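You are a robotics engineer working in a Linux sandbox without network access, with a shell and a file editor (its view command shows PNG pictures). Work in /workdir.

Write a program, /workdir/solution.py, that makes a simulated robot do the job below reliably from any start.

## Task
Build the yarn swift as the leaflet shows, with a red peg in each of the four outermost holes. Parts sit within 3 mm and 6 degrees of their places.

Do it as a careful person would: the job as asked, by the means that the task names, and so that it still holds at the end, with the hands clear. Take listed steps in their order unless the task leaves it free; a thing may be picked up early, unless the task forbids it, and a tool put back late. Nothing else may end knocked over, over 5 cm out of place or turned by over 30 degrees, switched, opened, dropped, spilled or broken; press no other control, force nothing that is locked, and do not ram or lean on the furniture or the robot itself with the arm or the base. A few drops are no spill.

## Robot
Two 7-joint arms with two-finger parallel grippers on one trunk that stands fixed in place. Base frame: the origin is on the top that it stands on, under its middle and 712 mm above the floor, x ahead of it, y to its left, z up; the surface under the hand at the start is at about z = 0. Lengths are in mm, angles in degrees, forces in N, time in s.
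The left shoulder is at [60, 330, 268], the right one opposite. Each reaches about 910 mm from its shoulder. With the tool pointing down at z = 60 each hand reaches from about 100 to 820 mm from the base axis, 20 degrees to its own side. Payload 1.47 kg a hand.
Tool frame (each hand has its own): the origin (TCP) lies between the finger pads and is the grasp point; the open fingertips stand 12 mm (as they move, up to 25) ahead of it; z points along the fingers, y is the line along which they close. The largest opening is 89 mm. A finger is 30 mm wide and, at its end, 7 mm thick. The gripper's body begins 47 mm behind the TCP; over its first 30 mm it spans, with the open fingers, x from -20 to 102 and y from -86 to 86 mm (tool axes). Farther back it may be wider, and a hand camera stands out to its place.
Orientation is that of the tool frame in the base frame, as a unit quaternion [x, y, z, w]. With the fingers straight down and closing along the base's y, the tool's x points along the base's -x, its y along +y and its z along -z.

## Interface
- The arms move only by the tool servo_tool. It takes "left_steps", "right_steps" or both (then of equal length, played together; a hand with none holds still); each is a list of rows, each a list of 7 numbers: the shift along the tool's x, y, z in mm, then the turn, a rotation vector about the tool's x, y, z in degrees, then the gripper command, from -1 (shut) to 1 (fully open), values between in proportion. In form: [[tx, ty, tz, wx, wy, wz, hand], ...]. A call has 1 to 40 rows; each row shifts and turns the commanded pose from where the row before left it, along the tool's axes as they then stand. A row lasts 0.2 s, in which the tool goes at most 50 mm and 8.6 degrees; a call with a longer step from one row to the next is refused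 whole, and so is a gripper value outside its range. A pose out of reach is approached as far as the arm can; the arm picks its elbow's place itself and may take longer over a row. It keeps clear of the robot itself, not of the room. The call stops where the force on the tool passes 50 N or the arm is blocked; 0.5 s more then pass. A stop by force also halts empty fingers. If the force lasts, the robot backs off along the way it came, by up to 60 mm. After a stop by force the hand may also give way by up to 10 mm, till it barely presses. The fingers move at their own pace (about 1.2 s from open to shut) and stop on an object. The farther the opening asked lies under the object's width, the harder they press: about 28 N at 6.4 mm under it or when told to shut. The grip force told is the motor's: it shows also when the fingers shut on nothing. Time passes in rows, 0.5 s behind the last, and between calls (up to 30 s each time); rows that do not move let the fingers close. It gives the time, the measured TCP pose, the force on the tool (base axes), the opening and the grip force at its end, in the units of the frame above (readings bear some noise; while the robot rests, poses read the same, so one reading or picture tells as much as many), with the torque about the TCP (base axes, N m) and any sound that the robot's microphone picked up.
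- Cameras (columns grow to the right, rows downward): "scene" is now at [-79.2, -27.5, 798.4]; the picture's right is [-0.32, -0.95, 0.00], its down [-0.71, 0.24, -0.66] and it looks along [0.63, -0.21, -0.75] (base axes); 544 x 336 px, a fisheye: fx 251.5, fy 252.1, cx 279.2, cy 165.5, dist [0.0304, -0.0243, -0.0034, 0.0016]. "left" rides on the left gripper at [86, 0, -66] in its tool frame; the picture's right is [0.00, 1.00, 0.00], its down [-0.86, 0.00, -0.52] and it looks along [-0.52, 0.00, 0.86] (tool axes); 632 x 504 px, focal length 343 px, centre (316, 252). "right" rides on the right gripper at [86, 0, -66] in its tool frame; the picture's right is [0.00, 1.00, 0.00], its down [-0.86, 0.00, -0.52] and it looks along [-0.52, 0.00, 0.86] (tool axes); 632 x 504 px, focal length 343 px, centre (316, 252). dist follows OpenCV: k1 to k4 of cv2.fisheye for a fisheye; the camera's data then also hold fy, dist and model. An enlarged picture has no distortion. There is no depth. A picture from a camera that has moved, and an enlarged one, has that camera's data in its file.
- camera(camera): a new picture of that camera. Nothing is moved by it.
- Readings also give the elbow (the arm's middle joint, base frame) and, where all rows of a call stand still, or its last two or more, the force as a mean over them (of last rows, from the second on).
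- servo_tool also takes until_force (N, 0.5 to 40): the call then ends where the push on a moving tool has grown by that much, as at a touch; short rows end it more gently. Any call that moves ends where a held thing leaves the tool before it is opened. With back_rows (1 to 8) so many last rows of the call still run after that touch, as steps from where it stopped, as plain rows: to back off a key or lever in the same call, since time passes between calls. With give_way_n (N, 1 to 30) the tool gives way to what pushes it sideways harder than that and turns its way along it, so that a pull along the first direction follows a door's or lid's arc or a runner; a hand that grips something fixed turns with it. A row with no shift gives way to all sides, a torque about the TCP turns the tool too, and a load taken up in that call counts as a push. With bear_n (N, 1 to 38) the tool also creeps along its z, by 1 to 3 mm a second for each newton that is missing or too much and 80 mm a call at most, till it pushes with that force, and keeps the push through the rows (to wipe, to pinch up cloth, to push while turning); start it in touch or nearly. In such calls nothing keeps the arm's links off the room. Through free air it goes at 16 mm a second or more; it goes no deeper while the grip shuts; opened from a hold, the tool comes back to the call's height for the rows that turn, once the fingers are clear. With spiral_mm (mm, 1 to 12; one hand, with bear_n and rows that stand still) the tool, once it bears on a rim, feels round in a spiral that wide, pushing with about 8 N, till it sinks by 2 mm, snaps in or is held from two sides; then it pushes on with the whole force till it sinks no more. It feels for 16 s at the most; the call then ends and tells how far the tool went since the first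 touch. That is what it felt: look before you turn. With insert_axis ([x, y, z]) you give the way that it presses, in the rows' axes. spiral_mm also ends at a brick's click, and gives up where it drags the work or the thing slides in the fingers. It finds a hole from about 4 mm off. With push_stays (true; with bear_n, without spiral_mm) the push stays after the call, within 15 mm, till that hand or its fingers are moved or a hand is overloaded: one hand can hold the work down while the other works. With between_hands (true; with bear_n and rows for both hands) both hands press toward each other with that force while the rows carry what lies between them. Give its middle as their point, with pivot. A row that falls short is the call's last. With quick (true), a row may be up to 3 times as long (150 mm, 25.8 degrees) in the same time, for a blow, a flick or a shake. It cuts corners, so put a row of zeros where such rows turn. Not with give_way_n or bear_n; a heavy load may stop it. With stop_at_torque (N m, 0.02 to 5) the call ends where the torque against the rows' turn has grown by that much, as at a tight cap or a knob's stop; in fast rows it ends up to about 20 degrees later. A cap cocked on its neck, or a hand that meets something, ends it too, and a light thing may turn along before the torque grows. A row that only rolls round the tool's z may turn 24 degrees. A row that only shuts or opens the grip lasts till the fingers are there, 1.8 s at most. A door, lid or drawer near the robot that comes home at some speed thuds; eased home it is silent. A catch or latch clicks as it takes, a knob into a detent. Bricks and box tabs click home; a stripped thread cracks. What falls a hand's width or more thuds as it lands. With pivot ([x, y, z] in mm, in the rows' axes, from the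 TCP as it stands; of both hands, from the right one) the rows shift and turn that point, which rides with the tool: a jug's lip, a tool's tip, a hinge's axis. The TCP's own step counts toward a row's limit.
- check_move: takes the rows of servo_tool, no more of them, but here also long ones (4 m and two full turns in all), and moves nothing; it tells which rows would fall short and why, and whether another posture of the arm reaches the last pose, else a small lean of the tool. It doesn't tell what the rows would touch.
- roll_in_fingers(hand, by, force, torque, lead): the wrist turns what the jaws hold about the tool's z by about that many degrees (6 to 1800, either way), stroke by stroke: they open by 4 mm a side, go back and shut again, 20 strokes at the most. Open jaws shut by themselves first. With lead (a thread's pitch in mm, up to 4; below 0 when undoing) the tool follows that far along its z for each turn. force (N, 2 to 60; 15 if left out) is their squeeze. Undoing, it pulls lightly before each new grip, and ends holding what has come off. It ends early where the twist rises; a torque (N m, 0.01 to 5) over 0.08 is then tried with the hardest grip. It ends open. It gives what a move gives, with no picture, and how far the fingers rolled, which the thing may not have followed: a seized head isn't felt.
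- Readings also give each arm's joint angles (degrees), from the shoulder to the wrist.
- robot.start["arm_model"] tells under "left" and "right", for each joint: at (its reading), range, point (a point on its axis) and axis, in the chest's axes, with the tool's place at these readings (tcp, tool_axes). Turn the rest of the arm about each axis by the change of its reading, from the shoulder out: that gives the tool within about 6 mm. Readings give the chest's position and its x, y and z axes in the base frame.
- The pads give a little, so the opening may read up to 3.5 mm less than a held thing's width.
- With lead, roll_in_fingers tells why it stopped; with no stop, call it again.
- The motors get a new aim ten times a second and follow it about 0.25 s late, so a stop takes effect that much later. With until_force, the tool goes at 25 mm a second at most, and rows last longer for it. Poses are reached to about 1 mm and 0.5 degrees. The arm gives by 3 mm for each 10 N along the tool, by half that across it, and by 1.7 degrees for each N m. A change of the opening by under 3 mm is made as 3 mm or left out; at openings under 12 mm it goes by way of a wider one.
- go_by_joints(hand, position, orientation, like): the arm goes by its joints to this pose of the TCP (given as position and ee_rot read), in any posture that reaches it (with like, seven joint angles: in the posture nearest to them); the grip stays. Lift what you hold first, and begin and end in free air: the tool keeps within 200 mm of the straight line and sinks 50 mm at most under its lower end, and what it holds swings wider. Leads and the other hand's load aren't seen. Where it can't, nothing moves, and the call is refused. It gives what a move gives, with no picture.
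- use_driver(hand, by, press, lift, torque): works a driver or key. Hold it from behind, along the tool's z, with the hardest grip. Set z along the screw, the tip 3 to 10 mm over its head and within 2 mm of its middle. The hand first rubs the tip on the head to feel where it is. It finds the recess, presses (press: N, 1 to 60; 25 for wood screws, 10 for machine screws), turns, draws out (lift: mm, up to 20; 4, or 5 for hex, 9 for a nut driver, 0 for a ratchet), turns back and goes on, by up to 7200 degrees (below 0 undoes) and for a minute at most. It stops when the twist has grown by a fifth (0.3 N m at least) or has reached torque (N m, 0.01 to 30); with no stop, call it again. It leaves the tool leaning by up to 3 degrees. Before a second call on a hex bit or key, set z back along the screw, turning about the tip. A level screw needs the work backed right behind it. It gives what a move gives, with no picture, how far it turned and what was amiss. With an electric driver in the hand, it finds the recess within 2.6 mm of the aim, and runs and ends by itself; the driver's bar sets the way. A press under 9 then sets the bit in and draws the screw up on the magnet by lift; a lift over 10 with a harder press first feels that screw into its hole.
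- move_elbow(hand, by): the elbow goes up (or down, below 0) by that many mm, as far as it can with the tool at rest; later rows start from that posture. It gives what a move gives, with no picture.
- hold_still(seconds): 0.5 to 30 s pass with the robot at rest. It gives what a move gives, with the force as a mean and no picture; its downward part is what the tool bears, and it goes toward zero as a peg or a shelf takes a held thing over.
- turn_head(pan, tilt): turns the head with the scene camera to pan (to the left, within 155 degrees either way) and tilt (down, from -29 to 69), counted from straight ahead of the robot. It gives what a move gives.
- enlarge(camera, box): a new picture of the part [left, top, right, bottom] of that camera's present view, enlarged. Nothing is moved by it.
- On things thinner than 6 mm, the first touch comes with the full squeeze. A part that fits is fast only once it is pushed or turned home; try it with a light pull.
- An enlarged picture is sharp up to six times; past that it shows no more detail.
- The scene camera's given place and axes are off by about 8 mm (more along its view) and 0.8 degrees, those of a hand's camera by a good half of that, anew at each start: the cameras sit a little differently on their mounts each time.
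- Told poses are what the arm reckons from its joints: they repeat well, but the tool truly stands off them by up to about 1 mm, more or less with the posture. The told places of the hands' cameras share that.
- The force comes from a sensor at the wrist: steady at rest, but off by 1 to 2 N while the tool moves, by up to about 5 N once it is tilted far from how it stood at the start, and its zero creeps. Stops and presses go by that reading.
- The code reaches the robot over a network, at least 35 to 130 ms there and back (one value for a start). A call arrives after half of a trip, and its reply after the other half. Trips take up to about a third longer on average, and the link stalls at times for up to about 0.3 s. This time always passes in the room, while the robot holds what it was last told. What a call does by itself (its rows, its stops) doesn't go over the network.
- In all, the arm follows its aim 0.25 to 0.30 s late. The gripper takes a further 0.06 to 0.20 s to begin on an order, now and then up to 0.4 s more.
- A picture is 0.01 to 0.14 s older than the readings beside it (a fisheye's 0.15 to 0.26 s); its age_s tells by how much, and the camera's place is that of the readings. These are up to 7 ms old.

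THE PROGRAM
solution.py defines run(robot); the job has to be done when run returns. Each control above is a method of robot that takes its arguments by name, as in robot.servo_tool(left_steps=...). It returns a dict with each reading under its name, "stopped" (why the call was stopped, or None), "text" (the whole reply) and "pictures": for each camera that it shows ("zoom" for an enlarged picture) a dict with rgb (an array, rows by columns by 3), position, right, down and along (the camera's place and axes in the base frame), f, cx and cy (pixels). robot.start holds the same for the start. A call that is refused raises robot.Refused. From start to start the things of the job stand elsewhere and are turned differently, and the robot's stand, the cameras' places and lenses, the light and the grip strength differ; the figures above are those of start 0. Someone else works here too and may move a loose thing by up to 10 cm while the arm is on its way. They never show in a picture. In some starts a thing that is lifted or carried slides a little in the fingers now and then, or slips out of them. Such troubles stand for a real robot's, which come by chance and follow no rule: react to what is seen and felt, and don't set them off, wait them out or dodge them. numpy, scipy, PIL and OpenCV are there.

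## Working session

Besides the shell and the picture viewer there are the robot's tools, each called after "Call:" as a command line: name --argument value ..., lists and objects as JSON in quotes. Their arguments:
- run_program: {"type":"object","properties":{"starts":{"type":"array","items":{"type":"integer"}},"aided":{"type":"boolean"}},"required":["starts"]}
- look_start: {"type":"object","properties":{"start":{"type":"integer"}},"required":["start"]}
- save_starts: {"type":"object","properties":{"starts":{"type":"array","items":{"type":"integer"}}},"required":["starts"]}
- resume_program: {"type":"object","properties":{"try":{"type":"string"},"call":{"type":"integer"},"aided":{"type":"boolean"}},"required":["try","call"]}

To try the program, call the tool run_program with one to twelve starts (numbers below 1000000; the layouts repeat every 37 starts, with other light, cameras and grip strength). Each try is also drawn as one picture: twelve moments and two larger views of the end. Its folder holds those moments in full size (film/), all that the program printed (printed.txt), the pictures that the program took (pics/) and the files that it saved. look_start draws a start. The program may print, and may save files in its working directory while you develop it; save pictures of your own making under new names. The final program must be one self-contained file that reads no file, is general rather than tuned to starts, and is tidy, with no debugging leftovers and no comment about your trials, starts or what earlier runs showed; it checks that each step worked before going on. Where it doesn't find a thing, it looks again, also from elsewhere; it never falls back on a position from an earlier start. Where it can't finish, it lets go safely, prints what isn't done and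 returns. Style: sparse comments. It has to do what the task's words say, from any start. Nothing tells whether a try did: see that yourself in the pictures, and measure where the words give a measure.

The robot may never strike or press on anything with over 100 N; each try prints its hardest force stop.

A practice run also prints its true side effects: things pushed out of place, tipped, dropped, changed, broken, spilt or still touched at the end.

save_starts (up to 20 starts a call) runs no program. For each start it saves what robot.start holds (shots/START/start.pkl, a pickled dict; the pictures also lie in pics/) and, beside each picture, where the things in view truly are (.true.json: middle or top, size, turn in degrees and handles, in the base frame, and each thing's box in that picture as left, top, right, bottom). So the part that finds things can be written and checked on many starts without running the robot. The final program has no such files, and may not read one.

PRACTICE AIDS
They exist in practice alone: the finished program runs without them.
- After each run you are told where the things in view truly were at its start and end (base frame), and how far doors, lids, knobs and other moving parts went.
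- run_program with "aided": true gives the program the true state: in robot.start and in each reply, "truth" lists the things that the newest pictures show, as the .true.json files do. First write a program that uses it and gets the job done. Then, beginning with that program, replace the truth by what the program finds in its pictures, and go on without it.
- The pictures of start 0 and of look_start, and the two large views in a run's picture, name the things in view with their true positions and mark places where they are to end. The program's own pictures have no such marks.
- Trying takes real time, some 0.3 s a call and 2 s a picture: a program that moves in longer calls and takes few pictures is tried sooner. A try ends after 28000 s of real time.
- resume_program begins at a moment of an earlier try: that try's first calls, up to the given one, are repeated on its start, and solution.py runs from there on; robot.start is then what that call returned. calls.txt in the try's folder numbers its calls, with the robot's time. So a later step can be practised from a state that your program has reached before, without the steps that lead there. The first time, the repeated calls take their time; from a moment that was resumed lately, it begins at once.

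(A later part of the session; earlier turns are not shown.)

```bash
cd /workdir && wc -l src/*.py && cat src/h_job.py src/z_run.py
```

```text
  133 src/a_geometry.py
  168 src/b_shapes.py
  176 src/c_vision.py
  173 src/d_search.py
  200 src/e_arm.py
  437 src/f_bench.py
  509 src/g_handle.py
  159 src/h_job.py
   14 src/z_run.py
 1969 total


# ---------------------------------------------------------------- the job

class Job(Handler):
    def open_seats(self):
        """The seats that are to be filled next. The teal arm gets both its pegs first."""
        done, pegs = self.steps_done(), self.stands[0].pose[:3, 3]
        holes = [hole for hole in self.holes if not self.is_filled(hole)]
        return self.stack[done:done + 1] or sorted(
            (hole for hole in holes if hole.base is holes[-1].base),
            key=lambda hole: -norm(hole.pose[:3, 3] - pegs))

    def room_for(self, seat):
        """The space that has to be free for a seat; for a bar, down to the mat."""
        pose = seat.pose if seat.base is self.foot or self.steps_done() > 3 else (
            self.stack[3].pose @ seat.offset)
        l, w, h = seat.shape.half
        return box((-l, l), (-w, w), (-h + 8 if seat.shape.is_round else -60, 100)).moved(pose)

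    def free_stands(self, part):
        return [stand for stand in self.stands if stand.shape is part.shape
                and not any(stand.is_near(other) for other in self.parts if other is not self.held)]

    def free_spots(self, part):
        """Seats where a part can lie out of the way with the same side up, the best first."""
        shape, up = part.shape, part.pose[2, :3]
        if shape in (PEG, SPINDLE) and is_upright(part.pose):
            return self.free_stands(part)
        if shape.is_round:
            rest = turn(y=0 if is_upright(part.pose) else 90)
        else:
            rest = turn(x=90 * round(heading(up[::-1]) / 90))
        body = apply(rest, shape.body)
        places = np.array([shift(x, y) @ turn(z=yaw) for x in range(-110, 111, 22)
                           for y in range(-520, 521, 26) for yaw in range(0, 360, 30)])
        points = apply(places, body[::len(body) // 50 | 1])
        over_mat = (np.abs(points[..., :2]) < (150, 390)).all(-1).mean(1)
        places[:, 2, 3] = MAT_TOP * (over_mat > 0) - body[:, 2].min()
        poses = self.board @ places @ rest
        points = apply(poses, shape.body[::len(body) // 50 | 1])
        taken = self.obstacles(part) + [self.room_for(seat) for seat in self.stack]
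        room = np.min([solid.distance(points).min(1) for solid in taken], 0)
        reach = norm(poses[:, :3, 3] - self.arm.base)
        scores = (np.minimum(room, 70 if shape.is_round else 45)
                  - norm(poses[:, :3, 3] - part.centre) / 25
                  - np.maximum(0, np.maximum(240 - reach, reach - 600)) / 2)
        scores[(room < 10) | (over_mat > 0) & (over_mat < 0.8)] = -np.inf
        spots = []
        while len(spots) < 16 and np.isfinite(scores.max()):
            best = scores.argmax()
            spots.append(Seat(shape, None, poses[best]))
            scores[norm(points - points[best]).max(1) < 50] = -np.inf
        return spots

    def set_aside(self, part):
        note('set aside', part.name)  #D
        return self.transfer(part, self.free_spots(part))

    def clear_round(self, solids, margin, but):
        """Sets aside a loose part that lies within the margin of the solids, if there is one."""
        return any(self.set_aside(other) for other in self.loose_parts()
                   if other is not but and other.pose is not None
                   and not self.is_mounted(other)
                   and not is_clear([other.pose], other.shape.body, solids, margin))

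    def hunt(self, part):
        """Looks for a part from other sides, and beyond the ends of the board."""
        for x, spin, span in ((115, None, 600), (-10, 75, 450), (-10, -75, 450), (115, None, 250)):
            self.take_stock(self.survey(x, spin, span))
            if part.pose is not None:
                return True
        return False

    def fill(self, seats):
        """Does one thing toward filling one of the seats; tells whether there was any to do."""
        def urgency(part):
            return (part.pose is None, not any(seat.is_near(part) for seat in seats),
                    any(stand.is_near(part) for stand in self.stands))

        self.ease_shoulder()
        wanted = [part for part in self.loose_parts() if part.shape is seats[0].shape]
        for part in sorted(wanted, key=urgency):
            note('=====', part.name)  #D
            if part.pose is None:
                return self.hunt(part)
            room = [self.room_for(seats[0])]
            if (self.clear_round(room, 4, part)
                    or self.transfer(part, seats)
                    or self.turn_over(part) and (self.transfer(part, seats) or self.set_aside(part))
                    or self.clear_round(part.solids, 40, part)
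                    or self.clear_round(room, 30, part)
                    or self.set_aside(part)
                    or self.drag(part)):
                return True
            if not self.doubt(part.shape, part.pose):
                self.forget(part)
                return True
        return False

    def set_down(self):
        """Puts the held part back in a stand or on a free spot."""
        self.close_look(None, apply(self.arm.pose, self.in_hand[:3, 3]))
        part, grip = self.held, inv(self.in_hand)
        for _, seat in sorted(self.puts(grip, self.free_spots(part)), key=lambda put: put[0])[:60]:
            if self.has_room(part, seat, grip, self.width) and self.carry(seat):
                return self.insert(seat)

    def free_hand(self):
        """Lets go of whatever is held, gently, and takes the hand up."""
        arm = self.arm
        with suppress(Trouble):
            self.dismiss_helper()
        with suppress(Trouble):
            if self.is_holding():
                self.set_down()
        with suppress(Trouble):
            if self.is_holding():
                arm.move([lifted(arm.pose, 25 - arm.pose[2, 3])], stride=4, touch=3)
        self.held = None
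        if arm.grip_command == -1:
            arm.set_fingers(arm.opening + 12)
        for _ in range(2):
            with suppress(Trouble):
                arm.move([lifted(arm.pose, max(0, 220 - arm.pose[2, 3]))], stride=20)
                arm.raise_elbow()
                return

    def look_again(self):
        for x in (115, 80, 20):
            self.free_hand()
            with suppress(Trouble):
                return self.take_stock(self.survey(x))
        raise Trouble("the board can't be looked over")

    def build(self):
        """Works until a fresh look shows all seats filled, or nothing more can be tried."""
        fresh, record = True, 0
        while self.setbacks < 10:
            seats = self.open_seats()
            if len(self.built_parts()) > record:
                record, self.setbacks = len(self.built_parts()), 0
            else:
                self.setbacks += 1
            try:
                if seats and self.fill(seats):
                    fresh = False
                    continue
                if fresh:
                    return
            except Trouble as trouble:
                print(f"Looking again: {trouble}")
                note('TROUBLE', trouble)  #D
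            self.look_again()
            fresh = True
        raise Trouble("too many attempts have failed")

    def undone(self):
        return [part.name for part in self.loose_parts()] if self.parts else ["all parts"]


def run(robot):
    job = Job(robot)
    try:
        job.start()
        job.build()
        missing = job.undone()
    except (Trouble, robot.Refused) as trouble:
        print(f"Stopped: {trouble}")
        if job.parts:
            job.free_hand()
        missing = job.undone() + ["the last check"]
    print(f"Not done: {', '.join(missing)}." if missing else "The yarn swift is built.")
```

```bash
cd /workdir && cat src/a_geometry.py src/b_shapes.py src/c_vision.py
```

```text
"""Builds the yarn swift: cross foot, spindle, collar, plain arm, teal arm, four pegs.

Poses are 4x4 matrices in the base frame; lengths are in mm, angles in degrees.
"""
import itertools
from collections import namedtuple
from contextlib import suppress
from functools import cache, cached_property

import cv2
import numpy as np
from scipy.spatial.transform import Rotation


# ---------------------------------------------------------------- geometry

def frame(axes, origin):
    T = np.eye(4)
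    T[:3, :3], T[:3, 3] = axes, origin
    return T


def shift(x=0.0, y=0.0, z=0.0):
    return frame(np.eye(3), (x, y, z))


def turn(x=0.0, y=0.0, z=0.0):
    return twist((0, 0, 0, x, y, z))


def twist(v):
    return frame(cv2.Rodrigues(np.radians(np.array(v[3:6], float)))[0], v[:3])


def swung(centre, yaw):
    return shift(*centre) @ turn(z=yaw) @ shift(*-centre)


def untwist(T):
    return np.r_[T[:3, 3], Rotation.from_matrix(T[:3, :3]).as_rotvec(degrees=True)]


def inv(T):
    return frame(T[:3, :3].T, -T[:3, :3].T @ T[:3, 3])


def apply(T, points):
    return np.asarray(points) @ np.swapaxes(T[..., :3, :3], -1, -2) + (
        T[:3, 3] if T.ndim == 2 else T[..., None, :3, 3])


def norm(v):
    return np.sqrt(np.einsum("...i,...i->...", v, v))


def unit(v):
    return v / np.maximum(norm(v), 1e-9)[..., None]


def wrap(angle, period=360.0):
    return (angle + period / 2) % period - period / 2


def heading(v):
    return np.degrees(np.arctan2(v[1], v[0]))


def angle(a, b):
    return np.degrees(np.arccos(np.clip(np.dot(a, b), -1, 1)))


def spread(low, high, pitch):
    n = max(1, int(round(abs(high - low) / pitch)))
    return low + (high - low) * (np.arange(n) + 0.5) / n


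UP = np.array([0.0, 0.0, 1.0])


class Solid:
    """A box, or a cylinder along its z."""

    def __init__(self, pose, half, is_round=False):
        self.pose, self.half, self.is_round = pose, np.array(half, float), is_round

    def moved(self, T):
        return Solid(T @ self.pose, self.half, self.is_round)

    def grown(self, by):
        return Solid(self.pose, self.half + by, self.is_round)

    def distance(self, points):
        q = np.abs(apply(inv(self.pose), points))
        if self.is_round:
            q = np.stack([norm(q[..., :2]), q[..., 2]], -1) - self.half[1:]
        else:
            q = q - self.half
        return norm(np.maximum(q, 0)) + np.minimum(q.max(-1), 0)

    def hides(self, points, eye, grow=0.0):
        to_local = inv(self.pose)
        e = apply(to_local, eye)
        d = apply(to_local, points) - e + 1e-7
        half = self.half + grow
        a, b = (-half - e) / d, (half - e) / d
        near, far = np.minimum(a, b), np.maximum(a, b)
        if self.is_round:
            dd = norm(d[..., :2]) ** 2
            mid = -(d[..., :2] @ e[:2]) / dd
            root = mid ** 2 - (e[:2] @ e[:2] - half[0] ** 2) / dd
            root = np.sign(root) * np.sqrt(np.abs(root))
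            near[..., :2], far[..., :2] = (mid - root)[..., None], (mid + root)[..., None]
        return np.maximum(near.max(-1), 0) < np.minimum(far.min(-1), 1)


def box(x, y, z):
    low, high = np.array([x, y, z], float).T
    return Solid(shift(*(low + high) / 2), np.abs(high - low) / 2)


def post(x, y, radius, z):
    return Solid(shift(x, y, (z[0] + z[1]) / 2), (radius, radius, abs(z[1] - z[0]) / 2), True)


def surface(solid, pitch):
    """Points all over a solid, its edges included."""
    axes = [np.linspace(-h, h, int(np.ceil(2 * h / pitch)) + 1) for h in solid.half]
    grid = np.stack(np.meshgrid(*axes), -1).reshape(-1, 3)
    grid = grid[(np.abs(grid) > solid.half - 1e-6).any(1)]
    if solid.is_round:
        grid[:, :2] = unit(grid[:, :2]) * np.abs(grid[:, :2]).max(1)[:, None]
    return apply(solid.pose, grid)


# ---------------------------------------------------------------- the kit

X, Y, Z = np.eye(3)


def line_edge(a, b, first, second, pitch=4.0):
    """Samples of an edge: point, tangent and the normals of its two faces."""
    a, b = np.array(a, float), np.array(b, float)
    length = norm(b - a)
    return [(a + (b - a) * s / length, unit(b - a), first, second)
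            for s in spread(1, length - 1, pitch)]


def ring_edge(centre, radius, normal, count=20):
    return [(centre + radius * (np.cos(a) * X + np.sin(a) * Y), np.cos(a) * Y - np.sin(a) * X,
             normal, normal) for a in np.arange(count) * 2 * np.pi / count]


def facing(edges, eye):
    sight = unit(eye - edges[:, 0])
    return np.einsum("nki,ni->nk", edges[:, 2:], sight)


class Shape:
    is_round, bright, axis = False, False, X

    @cached_property
    def body(self):
        return np.vstack([surface(solid, 10) for solid in self.solids])


class Bar(Shape):
    """A bar along x with a half lap in its middle, open to +z (lap=1) or -z (lap=-1)."""

    def __init__(self, colour, size, lap, bore, peg_holes=()):
        self.colour, self.half, self.lap = colour, np.array(size) / 2, lap
        l, w, h = self.half
        gap, bevel = w + 0.4, 2.0
        top = lap * Z
        self.solids = [box((-l, -gap), (-w, w), (-h, h)), box((gap, l), (-w, w), (-h, h)),
                       box((-gap - 1, gap + 1), (-w, w), (0, -lap * h))]
        edges = []
        for s in (-1, 1):
            edges += line_edge((-l, s * w, -lap * h), (l, s * w, -lap * h), s * Y, -top)
            edges += line_edge((-gap, s * w, 0), (gap, s * w, 0), s * Y, top)
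            edges += line_edge((s * gap, -w, 0), (s * gap, w, 0), top, top)
            x = s * (gap + bevel)
            edges += line_edge((x, -w, lap * h), (x, w, lap * h), top, top)
            for t in (-1, 1):
                edges += line_edge((x, t * w, lap * h), (s * l, t * w, lap * h), t * Y, top)
                edges += line_edge((s * l, -w, t * h), (s * l, w, t * h), s * X, t * Z, 2)
                edges += line_edge((s * l, t * w, -h), (s * l, t * w, h), s * X, t * Y, 2)
                edges += line_edge((s * gap, t * w, 0), (s * gap, t * w, lap * (h - bevel)),
                                   -s * X, t * Y, 2)
        self.probes = np.array([e for e in edges if abs(e[0][0]) > gap + bevel][::4])
        self.core = np.outer(np.linspace(-0.85, 0.85, 6) * l, X)
        self.rests = [(np.eye(4), h)] * 3 + [(turn(x=90), w)]
        holes = [(0 * Z, bore / 2, top), (-h * top, bore / 2, -top)]
        holes += [(s * x * X + t * h * Z, 5.3, t * Z)
                  for x in peg_holes for s in (-1, 1) for t in (-1, 1)]
        for hole in holes:
            edges += ring_edge(*hole)
        self.edges = np.array(edges)
        self.holes = np.array([(centre, normal) for centre, _, normal in holes])

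    def outline(self, eye):
        edges = self.edges[facing(self.edges, eye).max(1) > 0.05]
        hidden = np.any([s.hides(edges[:, 0], eye, -0.6) for s in self.solids], 0)
        return edges[~hidden, 0], edges[~hidden, 1]


class Turned(Shape):
    """A turned part along z, given by its profile of (radius, z) from the bottom up."""

    is_round, axis = True, Z

    def __init__(self, colour, profile, solids, bore=0.0):
        self.colour, self.profile, self.solids = colour, np.array(profile, float), solids
        r, z = self.profile.T
        self.half = np.array([r.max(), r.max(), z.max()])
        closed = np.vstack([(0, z[0]), self.profile, (0, z[-1])])
        along = unit(np.diff(closed, axis=0))
        normals = along[:, ::-1] * (1, -1)
        rims = []
        for (radius, height), below, above in zip(self.profile, normals, normals[1:]):
            for point, tangent, _, _ in ring_edge(height * Z, radius, Z, int(12 + 2 * radius)):
                out = unit(point * (1, 1, 0))
                rims.append((point, tangent, below[0] * out + below[1] * Z,
                             above[0] * out + above[1] * Z))
        holes = [(z[0] * Z, -Z), (z[-1] * Z, Z)] if bore else []
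        for centre, normal in holes:
            rims += ring_edge(centre, bore / 2, normal)
        self.holes = np.array(holes).reshape(-1, 2, 3)
        self.edges = np.array(rims)
        self.flanks = np.array([(*(a + (b - a) * s / norm(b - a)), *normal)
                                for a, b, normal in zip(self.profile, self.profile[1:], normals[1:])
                                for s in spread(0, norm(b - a), 2.0) if normal[0] > 0.1])
        facets = [apply(turn(z=a), [(radius, 0, height), Z, (0.966, 0.259, 0), (0.966, -0.259, 0)])
                  for radius, height, _, _ in self.flanks[1::4] for a in range(0, 360, 30)]
        ends = self.edges[np.abs(self.edges[:, 0, 2]) > 0.85 * z.max()]
        self.probes = np.vstack([facets, ends[::2]])
        self.core = (np.array([e[0] for e in ring_edge(0 * Z, 14, Z, 6)]) if bore
                     else np.outer(np.linspace(-0.85, 0.85, 6) * z.max(), Z))
        self.rests = [(np.eye(4), z.max()), (turn(y=90), r.max())]

    def outline(self, eye):
        faces = facing(self.edges, eye)
        sharp = np.einsum("ni,ni->n", self.edges[:, 2], self.edges[:, 3])
        crease = (sharp < 0.6) | (sharp > 0.9999)
        rims = self.edges[(faces.max(1) > 0) & ((faces.min(1) < 0) | crease)]
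        r, z, nr, nz = self.flanks.T
        cosine = (r - nz * (eye[2] - z) / nr) / max(norm(eye[:2]), 1e-6)
        seen = np.abs(cosine) < 1
        points, tangents = [rims[:, 0]], [rims[:, 1]]
        for side in (-1, 1):
            a = np.arctan2(eye[1], eye[0]) + side * np.arccos(np.clip(cosine, -1, 1))
            points.append(np.stack([r * np.cos(a), r * np.sin(a), z], 1)[seen])
            tangents.append(np.stack([-nz * np.cos(a), -nz * np.sin(a), nr], 1)[seen])
        points, tangents = np.vstack(points), np.vstack(tangents)
        ray = points[:, None] + unit(eye - points)[:, None] * np.arange(1.5, 100, 2)[:, None]
        limit = np.interp(ray[..., 2], self.profile[:, 1], self.profile[:, 0], -1, -1)
        free = (norm(ray[..., :2]) > limit - 0.2).all(1)
        return points[free], tangents[free]


class Lines(Shape):
    """Fixed edges, or painted lines if bright."""

    def __init__(self, edges, bright=False):
        self.edges, self.bright = np.array(edges), bright

    def outline(self, eye):
        edges = self.edges[facing(self.edges, eye).max(1) > 0.05]
        return edges[:, 0], edges[:, 1]


def rectangle(x, y, half_x, half_y, z, pitch):
    corners = [(x + a * half_x, y + b * half_y, z) for a, b in ((1, 1), (1, -1), (-1, -1), (-1, 1))]
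    return [e for i in range(4) for e in line_edge(corners[i - 1], corners[i], Z, Z, pitch)]


PEG_HOLES, PEG_SHOULDER = (105, 135, 165), -31
ARM_HEIGHT = 43  # over the middle of the feet
LAP_PLAY = 1.4  # how far one arm turns before it takes the other along
TEAL_ROCK = 1.9  # how far the same play lets an end of the teal arm rest above or below level
BOTTOM_FOOT = Bar("brown", (220, 40, 24), 1, 13.3)
CROSS_FOOT = Bar("brown", (220, 40, 24), -1, 13.3)
PLAIN_ARM = Bar("beech", (360, 32, 18), 1, 13.4, PEG_HOLES)
TEAL_ARM = Bar("teal", (360, 32, 18), -1, 13.4, PEG_HOLES)
COLLAR = Turned("cream", [(19, -11), (20, -10), (20, 10), (19, 11)],
                [post(0, 0, 20, (-11, 11))], bore=13)
SPINDLE = Turned("steel", [(4.1, -44), (6, -41), (6, 34.3), (3.8, 44)], [post(0, 0, 6, (-44, 44))])
PEG = Turned("red", [(3.5, -46), (4.95, -43.5), (4.95, -31), (10, -31), (10, -26.5), (7.5, -17),
                     (7.5, 26), (11, 34.5), (10.7, 41), (4.2, 46)],
             [post(0, 0, 5, (-46, -31)), post(0, 0, 10, (-31, -22)), post(0, 0, 7.5, (-22, 30)),
              post(0, 0, 11, (30, 46))])

MAT_TOP = 6.0
MAT_EDGE = Lines(rectangle(0, 0, 140, 380, MAT_TOP, 6))
MAT_GRID = Lines([((x + d, y, MAT_TOP), X, Z, Z) for x in range(-120, 120, 20)
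                  for y in range(-360, 361, 20) for d in (7, 13)] +
                 [((x, y + d, MAT_TOP), Y, Z, Z) for x in range(-120, 121, 20)
                  for y in range(-360, 360, 20) for d in (7, 13)], bright=True)
JIG = shift(20, 0, 18) @ turn(z=90)
SPINDLE_STAND = shift(-10, 300, 50)
PEG_STANDS = [shift(x, y, 53) for y in (-230, -315) for x in (-10, 80)]


# ---------------------------------------------------------------- measuring in pictures

RANDOM = np.random.default_rng(0)
CAMERA_MOUNT = shift(86.4, 0, -66) @ turn(y=-31.15) @ turn(z=90)


def finger_reach(opening):
    """How far the fingertips stand ahead of the TCP."""
    return np.sqrt(55.0 ** 2 - (opening / 2 - 9) ** 2) - 30


def finger_solids(opening):
    tip, y = finger_reach(opening), opening / 2
    solids = []
    for s in (-1, 1):
        solids += [box((-15, 15), (s * y, s * (y + 6.5)), (tip - 42, tip)),
                   box((-9, 9), (s * (y + 5), s * (y + 14)), (tip - 40, tip - 7)),
                   box((-14, 14), (s * (y + 1), s * (y + 19)), (-47, tip - 37))]
    return solids


def log_tones(rgb):
    """Per pixel log(R/G), log(B/G) and log(G)."""
    r, g, b = cv2.split(np.log(rgb + 8))
    return cv2.merge([r - g, b - g, g])


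class View:
    """A hand camera's picture. All views share the array that holds the camera's mount error."""

    def __init__(self, picture, mount_error, tcp, opening):
        self.rgb = np.asarray(picture["rgb"], np.uint8)
        self.mount_error, self.opening = mount_error, opening
        axes = np.column_stack([picture[k] for k in ("right", "down", "along")])
        self.tool = frame(Rotation.from_matrix(axes @ CAMERA_MOUNT[:3, :3].T).as_matrix(), tcp)
        self.f = picture["f"]
        self.centre = np.array([picture["cx"], picture["cy"]]) - 0.5
        self.size = np.array(self.rgb.shape[1::-1])

    @property
    def pose(self):
        return self.tool @ CAMERA_MOUNT @ twist(self.mount_error)

    @cached_property
    def smooth(self):
        return cv2.GaussianBlur(self.rgb.astype(np.float32), (0, 0), 0.7)

    @cached_property
    def tones(self):
        return log_tones(self.smooth)

    def project(self, points):
        q = apply(inv(self.pose), points)
        return q[..., :2] / np.maximum(q[..., 2:], 1.0) * self.f + self.centre

    def inside(self, pixels, border=3):
        return ((pixels > border) & (pixels < self.size - 1 - border)).all(-1)

    def sees(self, points, others=()):
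        seen = self.inside(self.project(points))
        eye, tool = self.pose[:3, 3], self.tool
        for solid in finger_solids(self.opening):
            seen[seen] = ~solid.moved(tool).hides(points[seen], eye, 1.0)
        for solid in others:
            seen[seen] = ~solid.hides(points[seen], eye, -0.5)
        return seen

    def outline(self, shape, pose, others=()):
        """A shape's visible edge points, their pixels, their normals, and which run lengthwise."""
        points, tangents = shape.outline(apply(inv(pose), self.pose[:3, 3]))
        seen = self.sees(apply(pose, points), others)
        points, tangents = points[seen], tangents[seen]
        pixels = self.project(apply(pose, points))
        along = unit(self.project(apply(pose, points + 0.1 * tangents)) - pixels)
        return points, pixels, along[:, ::-1] * (1, -1), np.abs(tangents @ shape.axis) > 0.99

    def scale(self, points):
        """Pixels per mm."""
        return self.f / norm(points - self.pose[:3, 3])

    def edges_across(self, pixels, normals, reach, bright=False):
        """The best edges within reach along each normal: their offsets and merits from 0 to 1."""
        if not len(pixels):
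            return np.zeros((2, 0, 4))
        limit = min(np.ceil(reach.max()), 90) + 2.5
        steps = np.arange(-limit, limit + 0.1, 0.5)
        sideways = normals[:, ::-1] * (1, -1)
        lanes = np.array([
            cv2.remap(self.smooth, np.float32((pixels + side * sideways)[:, None]
                                              + steps[:, None] * normals[:, None]),
                      None, cv2.INTER_CUBIC, borderMode=cv2.BORDER_REPLICATE)
            for side in (-1.5, 0, 1.5)])
        profile = lanes.mean(0)
        if bright:
            grey = profile.sum(2)
            strength = grey[:, 4:-4] - np.maximum(grey[:, :-8], grey[:, 8:]) * 0.6 \
                - np.minimum(grey[:, :-8], grey[:, 8:]) * 0.4
        else:
            strength = norm(profile[:, 5:-3] - profile[:, 3:-5])
        steps = steps[5:-5]
        a, b, c = strength[:, :-2], strength[:, 1:-1], strength[:, 2:]
        askew = norm(lanes[0] - lanes[2])[:, 5:-5]
        merit = b ** 2 / (b ** 2 + (0.7 * askew) ** 2 + 4 * np.abs(b) + 25)
        merit *= (b >= a) & (b > c) & (b > 2) & (np.abs(steps) <= reach[:, None])
        best = np.arange(len(pixels))[:, None], np.argsort(-merit, 1)[:, :4]
        a, b, c = a[best], b[best], c[best]
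        fine = 0.25 * (a - c) / np.minimum(a - 2 * b + c, -1e-6)
        return steps[best[1]] + np.clip(fine, -0.5, 0.5), merit[best]


def adjust(layout, sigma, reaches):
    """The parameters x that bring most model edges onto edges in the pictures.

    layout(x) lists (view, shape, pose, solids that may hide it); sigma is the spread expected
    of each parameter, 0 for a fixed one; each round looks for edges within its reach in mm.
    """
    free = np.flatnonzero(sigma)
    x, sigma = np.zeros(len(sigma)), np.array(sigma, float)[free]
    for reach in reaches:
        samples, edges = [], []
        for view, shape, pose, others in layout(x):
            points, pixels, normals, _ = view.outline(shape, pose, others)
            scale = view.scale(apply(pose, points))
            samples.append((points, normals))
            edges.append((*view.edges_across(pixels, normals, reach * scale + 2, shape.bright),
                          scale))
        offsets, merits, scale = map(np.concatenate, zip(*edges))

        def across(at):
            return np.concatenate([
                (view.project(apply(pose, points)) * normals).sum(1)
                for (view, _, pose, _), (points, normals) in zip(layout(at), samples)])

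        J = (np.stack([across(x + 0.01 * np.eye(len(x))[i]) for i in free]) - across(x)).T / 0.01
        steps = RANDOM.normal(0, sigma * reach / reaches[0], (60 if reach > 1.5 else 1, len(free)))
        steps[0] = 0
        for blur in np.geomspace(reach / 3, max(0.1, reach / 20), 7):
            width = 0.5 + blur * scale
            misses = (offsets - (steps @ J.T)[..., None]) / width[:, None]
            pull = merits * np.exp(-0.5 * np.minimum(misses ** 2, 30))
            targets = offsets[np.arange(len(J)), pull.argmax(-1)]
            weights = 0.3 * pull.max(-1) / width ** 2
            normal = (J.T * weights[:, None]) @ J + np.diag(sigma ** -2)
            wanted = (weights * targets) @ J - x[free] / sigma ** 2
            steps = np.linalg.solve(normal, wanted[..., None])[..., 0]
        scores = pull.max(-1).sum(1) - 0.5 * norm((x[free] + steps) / sigma) ** 2
        x[free] += steps[scores.argmax()]
    layout(x)
    return x


def support(sights):
    """From 0 to 1: how far the pictures bear out the edges, both lengthwise and across."""
    hits, counts = np.zeros(2), np.zeros(2)
    for view, shape, pose, others in sights:
        points, pixels, normals, lengthwise = view.outline(shape, pose, others)
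        slack = 1.1 + 0.25 * view.scale(apply(pose, points))
        merits = view.edges_across(pixels, normals, slack, shape.bright)[1][:, 0]
        hits += np.bincount(lengthwise, np.clip(merits * 4 - 0.7, 0, 1), 2)
        counts += np.bincount(lengthwise, minlength=2)
    overall = hits.sum() / (counts.sum() + 10)
    return float(np.min((hits + 15 * overall) / (counts + 15)))


def fit(items, views, pivot, sigma, reaches=(6, 3, 1, 1)):
    """Moves items (shape, pose, solids that may hide it) as one. Returns support and motion."""
    def motion(x):
        return pivot @ twist(x) @ inv(pivot)

    def layout(x):
        return [(view, shape, motion(x) @ pose, others)
                for view in views for shape, pose, others in items]

    x = adjust(layout, sigma, reaches)
    return support(layout(x)), motion(x)
```

```bash
cd /workdir && cat src/d_search.py src/e_arm.py
```

```text
# ---------------------------------------------------------------- finding things

# log(R/G) and log(B/G) relative to the mat's: their middle, their spread, their slant.
COLOURS = {"mat": ((0.0, 0.0), (0.11, 0.07), 0.0),
           "teal": ((-0.07, 0.18), (0.28, 0.09), 0.0),
           "red": ((1.05, 0.12), (0.26, 0.25), 0.0),
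           "brown": ((0.62, -0.02), (0.11, 0.19), 0.7),
           "beech": ((0.55, -0.19), (0.13, 0.16), 0.2),
           "cream": ((0.35, 0.04), (0.10, 0.12), 0.0),
           "steel": ((0.30, 0.10), (0.18, 0.15), 0.0)}


class Evidence:
    """Where a view shows one colour, and up to what height each pixel is hidden."""

    def __init__(self, view, colour, tint, others=(), ignored=()):
        self.view = view
        middle, width, slant = COLOURS[colour]
        a, b, light = cv2.split(view.tones - np.float32(tint + (*middle, 0)))
        burnt = view.smooth > 248
        a, b = a * ~(burnt[..., 0] & (a < 0)), b * ~(burnt[..., 1] & (b > 0))
        distance = ((a + slant * b) / width[0]) ** 2 + (b / width[1]) ** 2
        if colour not in ("cream", "steel", "beech"):
            distance[burnt[..., 0] & (view.smooth[..., 1] > 200)] = 9
        darkest = -0.3 if colour in ("cream", "steel") else -1.2
        self.like = np.clip((light - darkest) * 4 + 1, 0, 1) / (1 + distance ** 3)
        self.cover = np.full(a.shape, -np.inf, np.float32)
        fingers = [s.moved(view.tool) for s in finger_solids(view.opening)]
        layers = [(s.pose[2, 3], s) for s in others] + [(1e4, s) for s in (*ignored, *fingers)]
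        to_camera = inv(view.pose)
        for height, solid in sorted(layers, key=lambda layer: layer[0]):
            points = surface(solid, max(solid.half.min(), solid.half.max() / 6))
            points = points[apply(to_camera, points)[:, 2] > 10]
            if len(points):
                hull = cv2.convexHull(view.project(points).astype(np.int32))
                cv2.fillConvexPoly(self.cover, hull, float(height))

    @cached_property
    def near_edge(self):
        change = cv2.morphologyEx(self.view.tones, cv2.MORPH_GRADIENT, np.ones((4, 4)))
        strong = (contrast(change) > 0.7).astype(np.uint8)
        distance = cv2.distanceTransform(1 - strong, cv2.DIST_L2, 3)
        return cv2.blur(self.like, (5, 5)) * (distance < 22 * self.view.f / self.view.pose[2, 3])

    def pixels(self, points):
        """The indices of the points' pixels, and which of the points can be seen."""
        pixels = self.view.project(points)
        seen = self.view.inside(pixels, 0)
        u, v = np.moveaxis((pixels * seen[..., None] + 0.5).astype(int), -1, 0)
        return (v, u), seen & (self.cover[v, u] < points[..., 2])


def contrast(change):
    size = norm(change * np.float32([10, 10, 5])) ** 2
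    return size / (1 + size)


def match(shape, poses, evidence, gap=2.0):
    """From 0 to 1 for each pose: how well the pictures show the shape's outline and holes."""
    axes, origins = poses[:, :3, :3], poses[:, :3, 3]
    sums = np.zeros((4, len(poses)))

    def placed(i, points):
        return np.einsum("nij,nj->ni", axes[i], points)

    def faces(eyes, points, normals):
        return eyes @ normals.T - (points * normals).sum(1)

    points, tangents, first, second = np.moveaxis(shape.probes, 1, 0)
    for e in evidence:
        tones = e.view.tones
        eyes = np.einsum("nji,nj->ni", axes, e.view.pose[:3, 3] - origins)
        i, k = np.nonzero(faces(eyes, points, first) * faces(eyes, points, second) < 0)
        out = unit(np.cross(tangents[k], eyes[i] - points[k]))
        out = placed(i, out * gap * np.sign((out * (first + second)[k]).sum(1))[:, None])
        at = placed(i, points[k]) + origins[i]
        (inner, seen), (outer, seen_too) = e.pixels(at - out), e.pixels(at + out)
        seen &= seen_too
        step = np.maximum(contrast(tones[inner] - tones[outer]) * (1 - 0.25 * e.like[outer]), 0)
        sums[0] += np.bincount(i, seen * e.like[inner] * step, len(poses))
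        sums[1] += np.bincount(i, seen, len(poses))
        i, k = np.nonzero(faces(eyes, *np.moveaxis(shape.holes, 1, 0)) > 0.5 * norm(eyes)[:, None])
        at = placed(i, shape.holes[k, 0]) + origins[i]
        hole, seen = e.pixels(at)
        rim = np.min([tones[e.pixels(at + 10 * side * axes[i, :, a])[0]][:, 2]
                      for side in (-1, 1) for a in (0, 1)], 0)
        dark = np.clip((rim - tones[hole][:, 2]) * 3, 0, 1)
        sums[2] += np.bincount(i, seen * dark, len(poses))
        sums[3] += np.bincount(i, seen, len(poses))
    holes = (sums[2] + 0.3) / (sums[3] + 0.5) if len(shape.holes) else 1.0
    return sums[0] / (sums[1] + 0.05 * len(points)) * (0.4 + 0.6 * holes)


def colour_share(points, evidence):
    total, count = 0, 0.3
    for e in evidence:
        pixels, seen = e.pixels(points)
        total, count = total + (e.near_edge[pixels] * seen).sum(-1), count + seen.sum(-1)
    return total / count


def lying(shape, evidence, low, high, count=60000):
    """Poses between two corners of the table that have the shape's colour along their middle."""
    poses = []
    for rest, height in shape.rests:
        n = count // len(shape.rests)
        tries = int(np.prod(high - low) / 10 / len(shape.rests)) + n
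        raised = RANDOM.uniform(0, 70, tries) * (RANDOM.random(tries) < 0.5)
        centres = np.c_[RANDOM.uniform(low, high, (tries, 2)), height + 4 + raised]
        likely = np.flatnonzero(colour_share(centres[:, None], evidence) > 0.45)
        if len(likely):
            pick = RANDOM.choice(likely, min(n, 100 * len(likely)))
            slope = np.arcsin(np.minimum(raised[pick] / shape.half.max(), 0.8))
            angles = np.c_[RANDOM.uniform(0, 2 * np.pi, len(pick)),
                           slope * RANDOM.integers(-1, 2, len(pick))]
            batch = np.tile(np.eye(4), (len(pick), 1, 1))
            batch[:, :3, :3] = Rotation.from_euler("ZY", angles).as_matrix() @ rest[:3, :3]
            batch[:, :3, 3] = centres[pick]
            share = colour_share(apply(batch, shape.core), evidence)
            poses += list(batch[np.argsort(-np.minimum(share, 0.75), kind="stable")[:n // 10]])
    return poses


def polish(shape, pose, evidence, gaps, count=150):
    """Random search near a pose, ever finer. Returns the score and the pose."""
    for gap in gaps:
        sigma = np.repeat([gap, min(gap / shape.half.max(), 0.12)], 3) * (1, 1, 0.5, 0.5, 0.5, 1)
        steps = RANDOM.normal(0, 1, (count, 6)) * sigma * RANDOM.choice([0.4, 1, 2], (count, 1))
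        steps[0] = 0
        poses = np.tile(pose, (count, 1, 1))
        poses[:, :3, :3] = Rotation.from_rotvec(steps[:, 3:]).as_matrix() @ pose[:3, :3]
        poses[:, :3, 3] += steps[:, :3]
        poses[1::3, :3, 3] += np.outer(RANDOM.normal(0, gap / 25, len(poses[1::3])),
                                       pose[:3, :3] @ shape.core[0])
        sunk = -apply(poses, shape.probes[::3, 0])[..., 2].min(1)
        scores = match(shape, poses, evidence, gap) - 0.02 * np.maximum(sunk - 2, 0)
        pose = poses[scores.argmax()]
    return scores.max(), pose


def search(shape, evidence, poses):
    """The few likeliest poses of a shape near any of the given ones."""
    if not poses:
        return []
    poses = np.array(poses)
    scores = match(shape, poses, evidence, min(6.0, 0.7 * shape.half.min()))
    marks, found = apply(poses, shape.core), []
    while len(found) < 12 and scores.max() > 0.05:
        best = scores.argmax()
        found.append((0.0, poses[best]))
        same_way_up = np.abs(poses[:, 2, 2] - poses[best, 2, 2]) < 0.5
        scores[same_way_up & (norm(marks - marks[best]).max(1) < 20)] = 0
    for gaps, keep in (((5, 4, 3), 12), ((4, 3, 3, 2), 6), ((3, 2, 2, 2), 4)):
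        found = sorted((polish(shape, pose, evidence, gaps) for _, pose in found[:keep]),
                       key=lambda result: -result[0])
    return [pose for score, pose in found if score > 0.2]


def search_by_top(shape, evidence, low, high):
    """Upright poses of a mirror-bright pin, of which only the top has a colour of its own."""
    x, y = np.meshgrid(*(np.arange(a, b, 2.5) for a, b in zip(low, high)))
    ring = np.array([edge[0] for edge in ring_edge(0 * Z, 9, Z, 8)])
    found = []
    for ground in (0, MAT_TOP, MAT_TOP + 18, MAT_TOP + 24):
        tops = np.c_[x.ravel(), y.ravel(), np.full(x.size, ground + 2 * shape.half[2])]
        tops = tops[colour_share(tops[:, None], evidence) > 0.6]
        if len(tops):
            around = colour_share(tops[:, None] + ring, evidence)
            best = np.argmax(colour_share(tops[:, None], evidence) - around)
            found.append(shift(*tops[best] - shape.half[2] * Z))
    return found


# ---------------------------------------------------------------- moving

class Trouble(Exception):
    """A step went wrong in a way that another attempt may mend."""


HAND_BODY = [box((-22, 38), (-52, 52), (-75, -47)), box((-32, 32), (-52, 52), (-110, -80)),
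             box((-59, -32), (-18, 18), (-126, -84)), box((69, 103), (-15, 15), (-84, -48)),
             box((45, 75), (-7, 7), (-120, -84)),
             post(0, 0, 52, (-220, -120)), post(0, 0, 70, (-330, -230))]
BODY_POINTS = np.vstack([surface(s, s.half[0] / 2 if s.is_round else 13) for s in HAND_BODY])


@cache
def hand_points(opening):
    tip, y = finger_reach(opening), opening / 2
    links = [(x, s * (y + 17 + 31 * t), tip - 38 - 30 * t)
             for x in (-9, 9) for s in (-1, 1) for t in np.linspace(0, 1, 5)]
    return np.vstack([BODY_POINTS, links] + [surface(s, 10) for s in finger_solids(opening)])


def hand_solids(pose, opening):
    links = box((-9, 9), (-opening / 2 - 48, opening / 2 + 48), (-47, -25))
    return [solid.moved(pose) for solid in HAND_BODY + finger_solids(opening) + [links]]


def tool_pose(point, yaw, pitch=0.0):
    """Fingers down with the camera toward yaw; a positive pitch lowers the camera."""
    return shift(*point) @ turn(z=yaw) @ turn(x=180) @ turn(y=-pitch)


def lifted(pose, height):
    return shift(z=height) @ pose


def column(pose, height):
    return [lifted(pose, z) for z in np.linspace(0, height, int(abs(height) / 15) + 2)]


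def backed(pick, distance):
    """The tool drawn back from a grip, as straight up as the open fingers allow."""
    closing = pick[:3, 1]
    return shift(*unit(UP - closing * closing[2]) * distance) @ pick


def is_clear(poses, points, solids, margin):
    """Whether the points keep their margin (one, or one for each pose) from the solids."""
    if len(poses) * len(points) > 5000 and not is_clear(poses, points[::11], solids, margin):
        return False
    cloud = apply(np.array(poses), points)
    margin = np.broadcast_to(margin, len(poses))[:, None]
    low, high = cloud.min(1) - margin, cloud.max(1) + margin
    for solid in solids:
        centre, extent = solid.pose[:3, 3], np.abs(solid.pose[:3, :3]) @ solid.half
        near = ((low < centre + extent) & (high > centre - extent)).all(1)
        if near.any() and (solid.distance(cloud[near]) < margin[near]).any():
            return False
    return True


class Arm:
    def __init__(self, robot, name, readings):
        self.robot, self.name, self.readings = robot, name, readings
        shoulder = np.add(readings["chest position"], robot.start["arm_model"][name]["point"][0])
        self.base = shoulder * (1, 1, 0)
        self.mount_error = np.zeros(6)
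        self.grip_command = 1.0

    @property
    def pose(self):
        axes = Rotation.from_quat(self.readings[f"{self.name}_ee_rot"]).as_matrix()
        return frame(axes, self.readings[f"{self.name}_position"])

    @property
    def opening(self):
        return self.readings[f"{self.name}_opening"]

    @property
    def joints(self):
        return list(self.readings[f"{self.name}_joint angles"])

    def to_polar(self, pose):
        """Azimuth, radius, height, spin and two leans, all reckoned round the arm's base."""
        offset = pose[:3, 3] - self.base
        axes = turn(z=-heading(offset)) @ pose
        lean = unit(np.array([axes[1, 2], -axes[0, 2], 0])) * angle(-UP, axes[:3, 2])
        spin = heading((turn(*-lean) @ axes)[:, 0])
        return np.array([heading(offset), norm(offset[:2]), offset[2], spin, *lean[:2]])

    def from_polar(self, q):
        azimuth, radius, height, spin, *lean = np.moveaxis(np.array(q, float), -1, 0)

        def turns(*vector):
            return Rotation.from_rotvec(np.stack(np.broadcast_arrays(*vector), -1), degrees=True)

        poses = np.zeros(radius.shape + (4, 4)) + shift(*self.base)
        poses[..., :3, :3] = (turns(0, 0, azimuth) * turns(*lean, 0) * turns(0, 0, spin)
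                              * turns(180, 0, 0)).as_matrix()
        poses[..., :3, 3] += turns(0, 0, azimuth).apply(np.stack([radius, 0 * radius, height], -1))
        return poses

    def strain(self, pose):
        """A cost for holding the tool so; infinite where the arm surely cannot."""
        q = self.to_polar(pose)
        wrist = norm((apply(pose, (0, 0, -270)) - self.base)[:2])
        if not 170 < wrist < 700 or q[1] < 85 or abs(q[0]) > 130 or abs(q[3]) > 155:
            return np.inf
        cramped = max(0, np.interp(q[2], (40, 130), (220, 190)) - wrist)
        return (q[3] / 100) ** 4 + max(0, 205 - wrist, wrist - 650) / 12 + cramped / 2

    def sweep(self, start, end, bulge=0.0, lag=0.0):
        """Poses round the base, swinging outward by bulge and spinning early or late by lag."""
        a, b = self.to_polar(start), self.to_polar(end)
        d = b - a
        length = norm(np.r_[np.radians(d[0]) * max(a[1], b[1]), d[1:3]]) + 2 * abs(bulge)
        turning = abs(d[0] + d[3]) + abs(lag) * 2 + norm(d[4:])
        swing = np.array([0, bulge, 0, lag, 0, 0])
        t = np.linspace(0, 1, 2 * int(max(length / 40, turning / 7)) + 3)[:, None]
        return list(self.from_polar(a + d * t + swing * np.sin(np.pi * t)))

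    def row(self, step):
        return [float(v) for v in step] + [self.grip_command]

    def can_follow(self, *paths):
        poses = [self.pose]
        for path in paths:
            poses += path[:-2:len(path) // 16 + 1] + path[-2:]
        rows = [self.row(untwist(inv(a) @ b)) for a, b in zip(poses, poses[1:])]
        try:
            reply = self.robot.check_move(**{f"{self.name}_steps": rows})
        except self.robot.Refused:
            return False
        return "fall short" not in reply["text"]

    def play(self, rows, **options):
        """Returns why the rows were stopped, or None."""
        for i in range(0, len(rows), 40):
            reply = self.robot.servo_tool(**{f"{self.name}_steps": rows[i:i + 40]}, **options)
            self.readings.update(reply)
            if reply["stopped"]:
                return reply["stopped"]
        return None

    def move(self, poses, stride=45.0, touch=None):
        """Follows the poses. With touch (N) it may end early, and tells whether it did."""
        steps, last = [], self.pose
        for pose in poses:
            step = untwist(inv(last) @ pose)
            n = int(max(norm(step[:3]) / stride, norm(step[3:]) / 8.4)) + 1
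            steps += [np.r_[apply(turn(*-step[3:] * i / n), step[:3]), step[3:]] / n
                      for i in range(n)]
            last = pose
        steps = np.vstack([steps, np.zeros((2, 6))])
        # Shifts count in tenths of a mm; what rounding takes from one row goes to the next.
        steps[:, :3] = np.diff(steps[:, :3].cumsum(0).round(1), axis=0, prepend=0)
        options = {"until_force": touch} if touch else {}
        stopped = self.play([self.row(step) for step in steps], **options)
        if stopped and (not touch or "left the tool" in stopped):
            raise Trouble(stopped)
        if not stopped and norm(self.pose[:3, 3] - last[:3, 3]) > 10:
            raise Trouble("the arm fell short")
        return bool(stopped)

    def set_fingers(self, opening):
        self.grip_command = float(np.clip(opening / 44.5 - 1, -1, 1))
        if self.play([self.row(np.zeros(6))]):
            self.play([self.row(np.zeros(6))])

    def shut(self, width):
        self.set_fingers(0)
        if not width - 5 < self.opening < width + 5:
            raise Trouble("the fingers didn't shut on what they were to take")

    def raise_elbow(self):
        self.readings.update(self.robot.move_elbow(hand=self.name, by=100))

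    def unwind(self, azimuth, radius, height):
        """Goes to a pose by the joints, so that the third ends in the middle of its range."""
        pose = self.from_polar((azimuth, radius, height, 0, 0, 0))
        with suppress(self.robot.Refused):
            self.readings.update(self.robot.go_by_joints(
                hand=self.name, position=pose[:3, 3].tolist(),
                orientation=Rotation.from_matrix(pose[:3, :3]).as_quat().tolist(),
                like=[float(azimuth), -15, 0, 115, 0, 80, 0]))

    def view(self, picture):
        return View(picture, self.mount_error, self.pose[:3, 3], self.opening)

    def look(self):
        self.readings.update(self.robot.camera(camera=self.name))
        return self.view(self.readings["pictures"][self.name])

    def zoom(self, view, point, radius):
        """An enlarged view of what lies within the radius of a point."""
        half = np.clip(view.f * radius / norm(point - view.pose[:3, 3]), 45, 240)
        centre = np.clip(view.project(point), half, view.size - half)
        corners = [int(v) for v in (*(centre - half), *(centre + half))]
        return self.view(self.robot.enlarge(camera=self.name, box=corners)["pictures"]["zoom"])
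```

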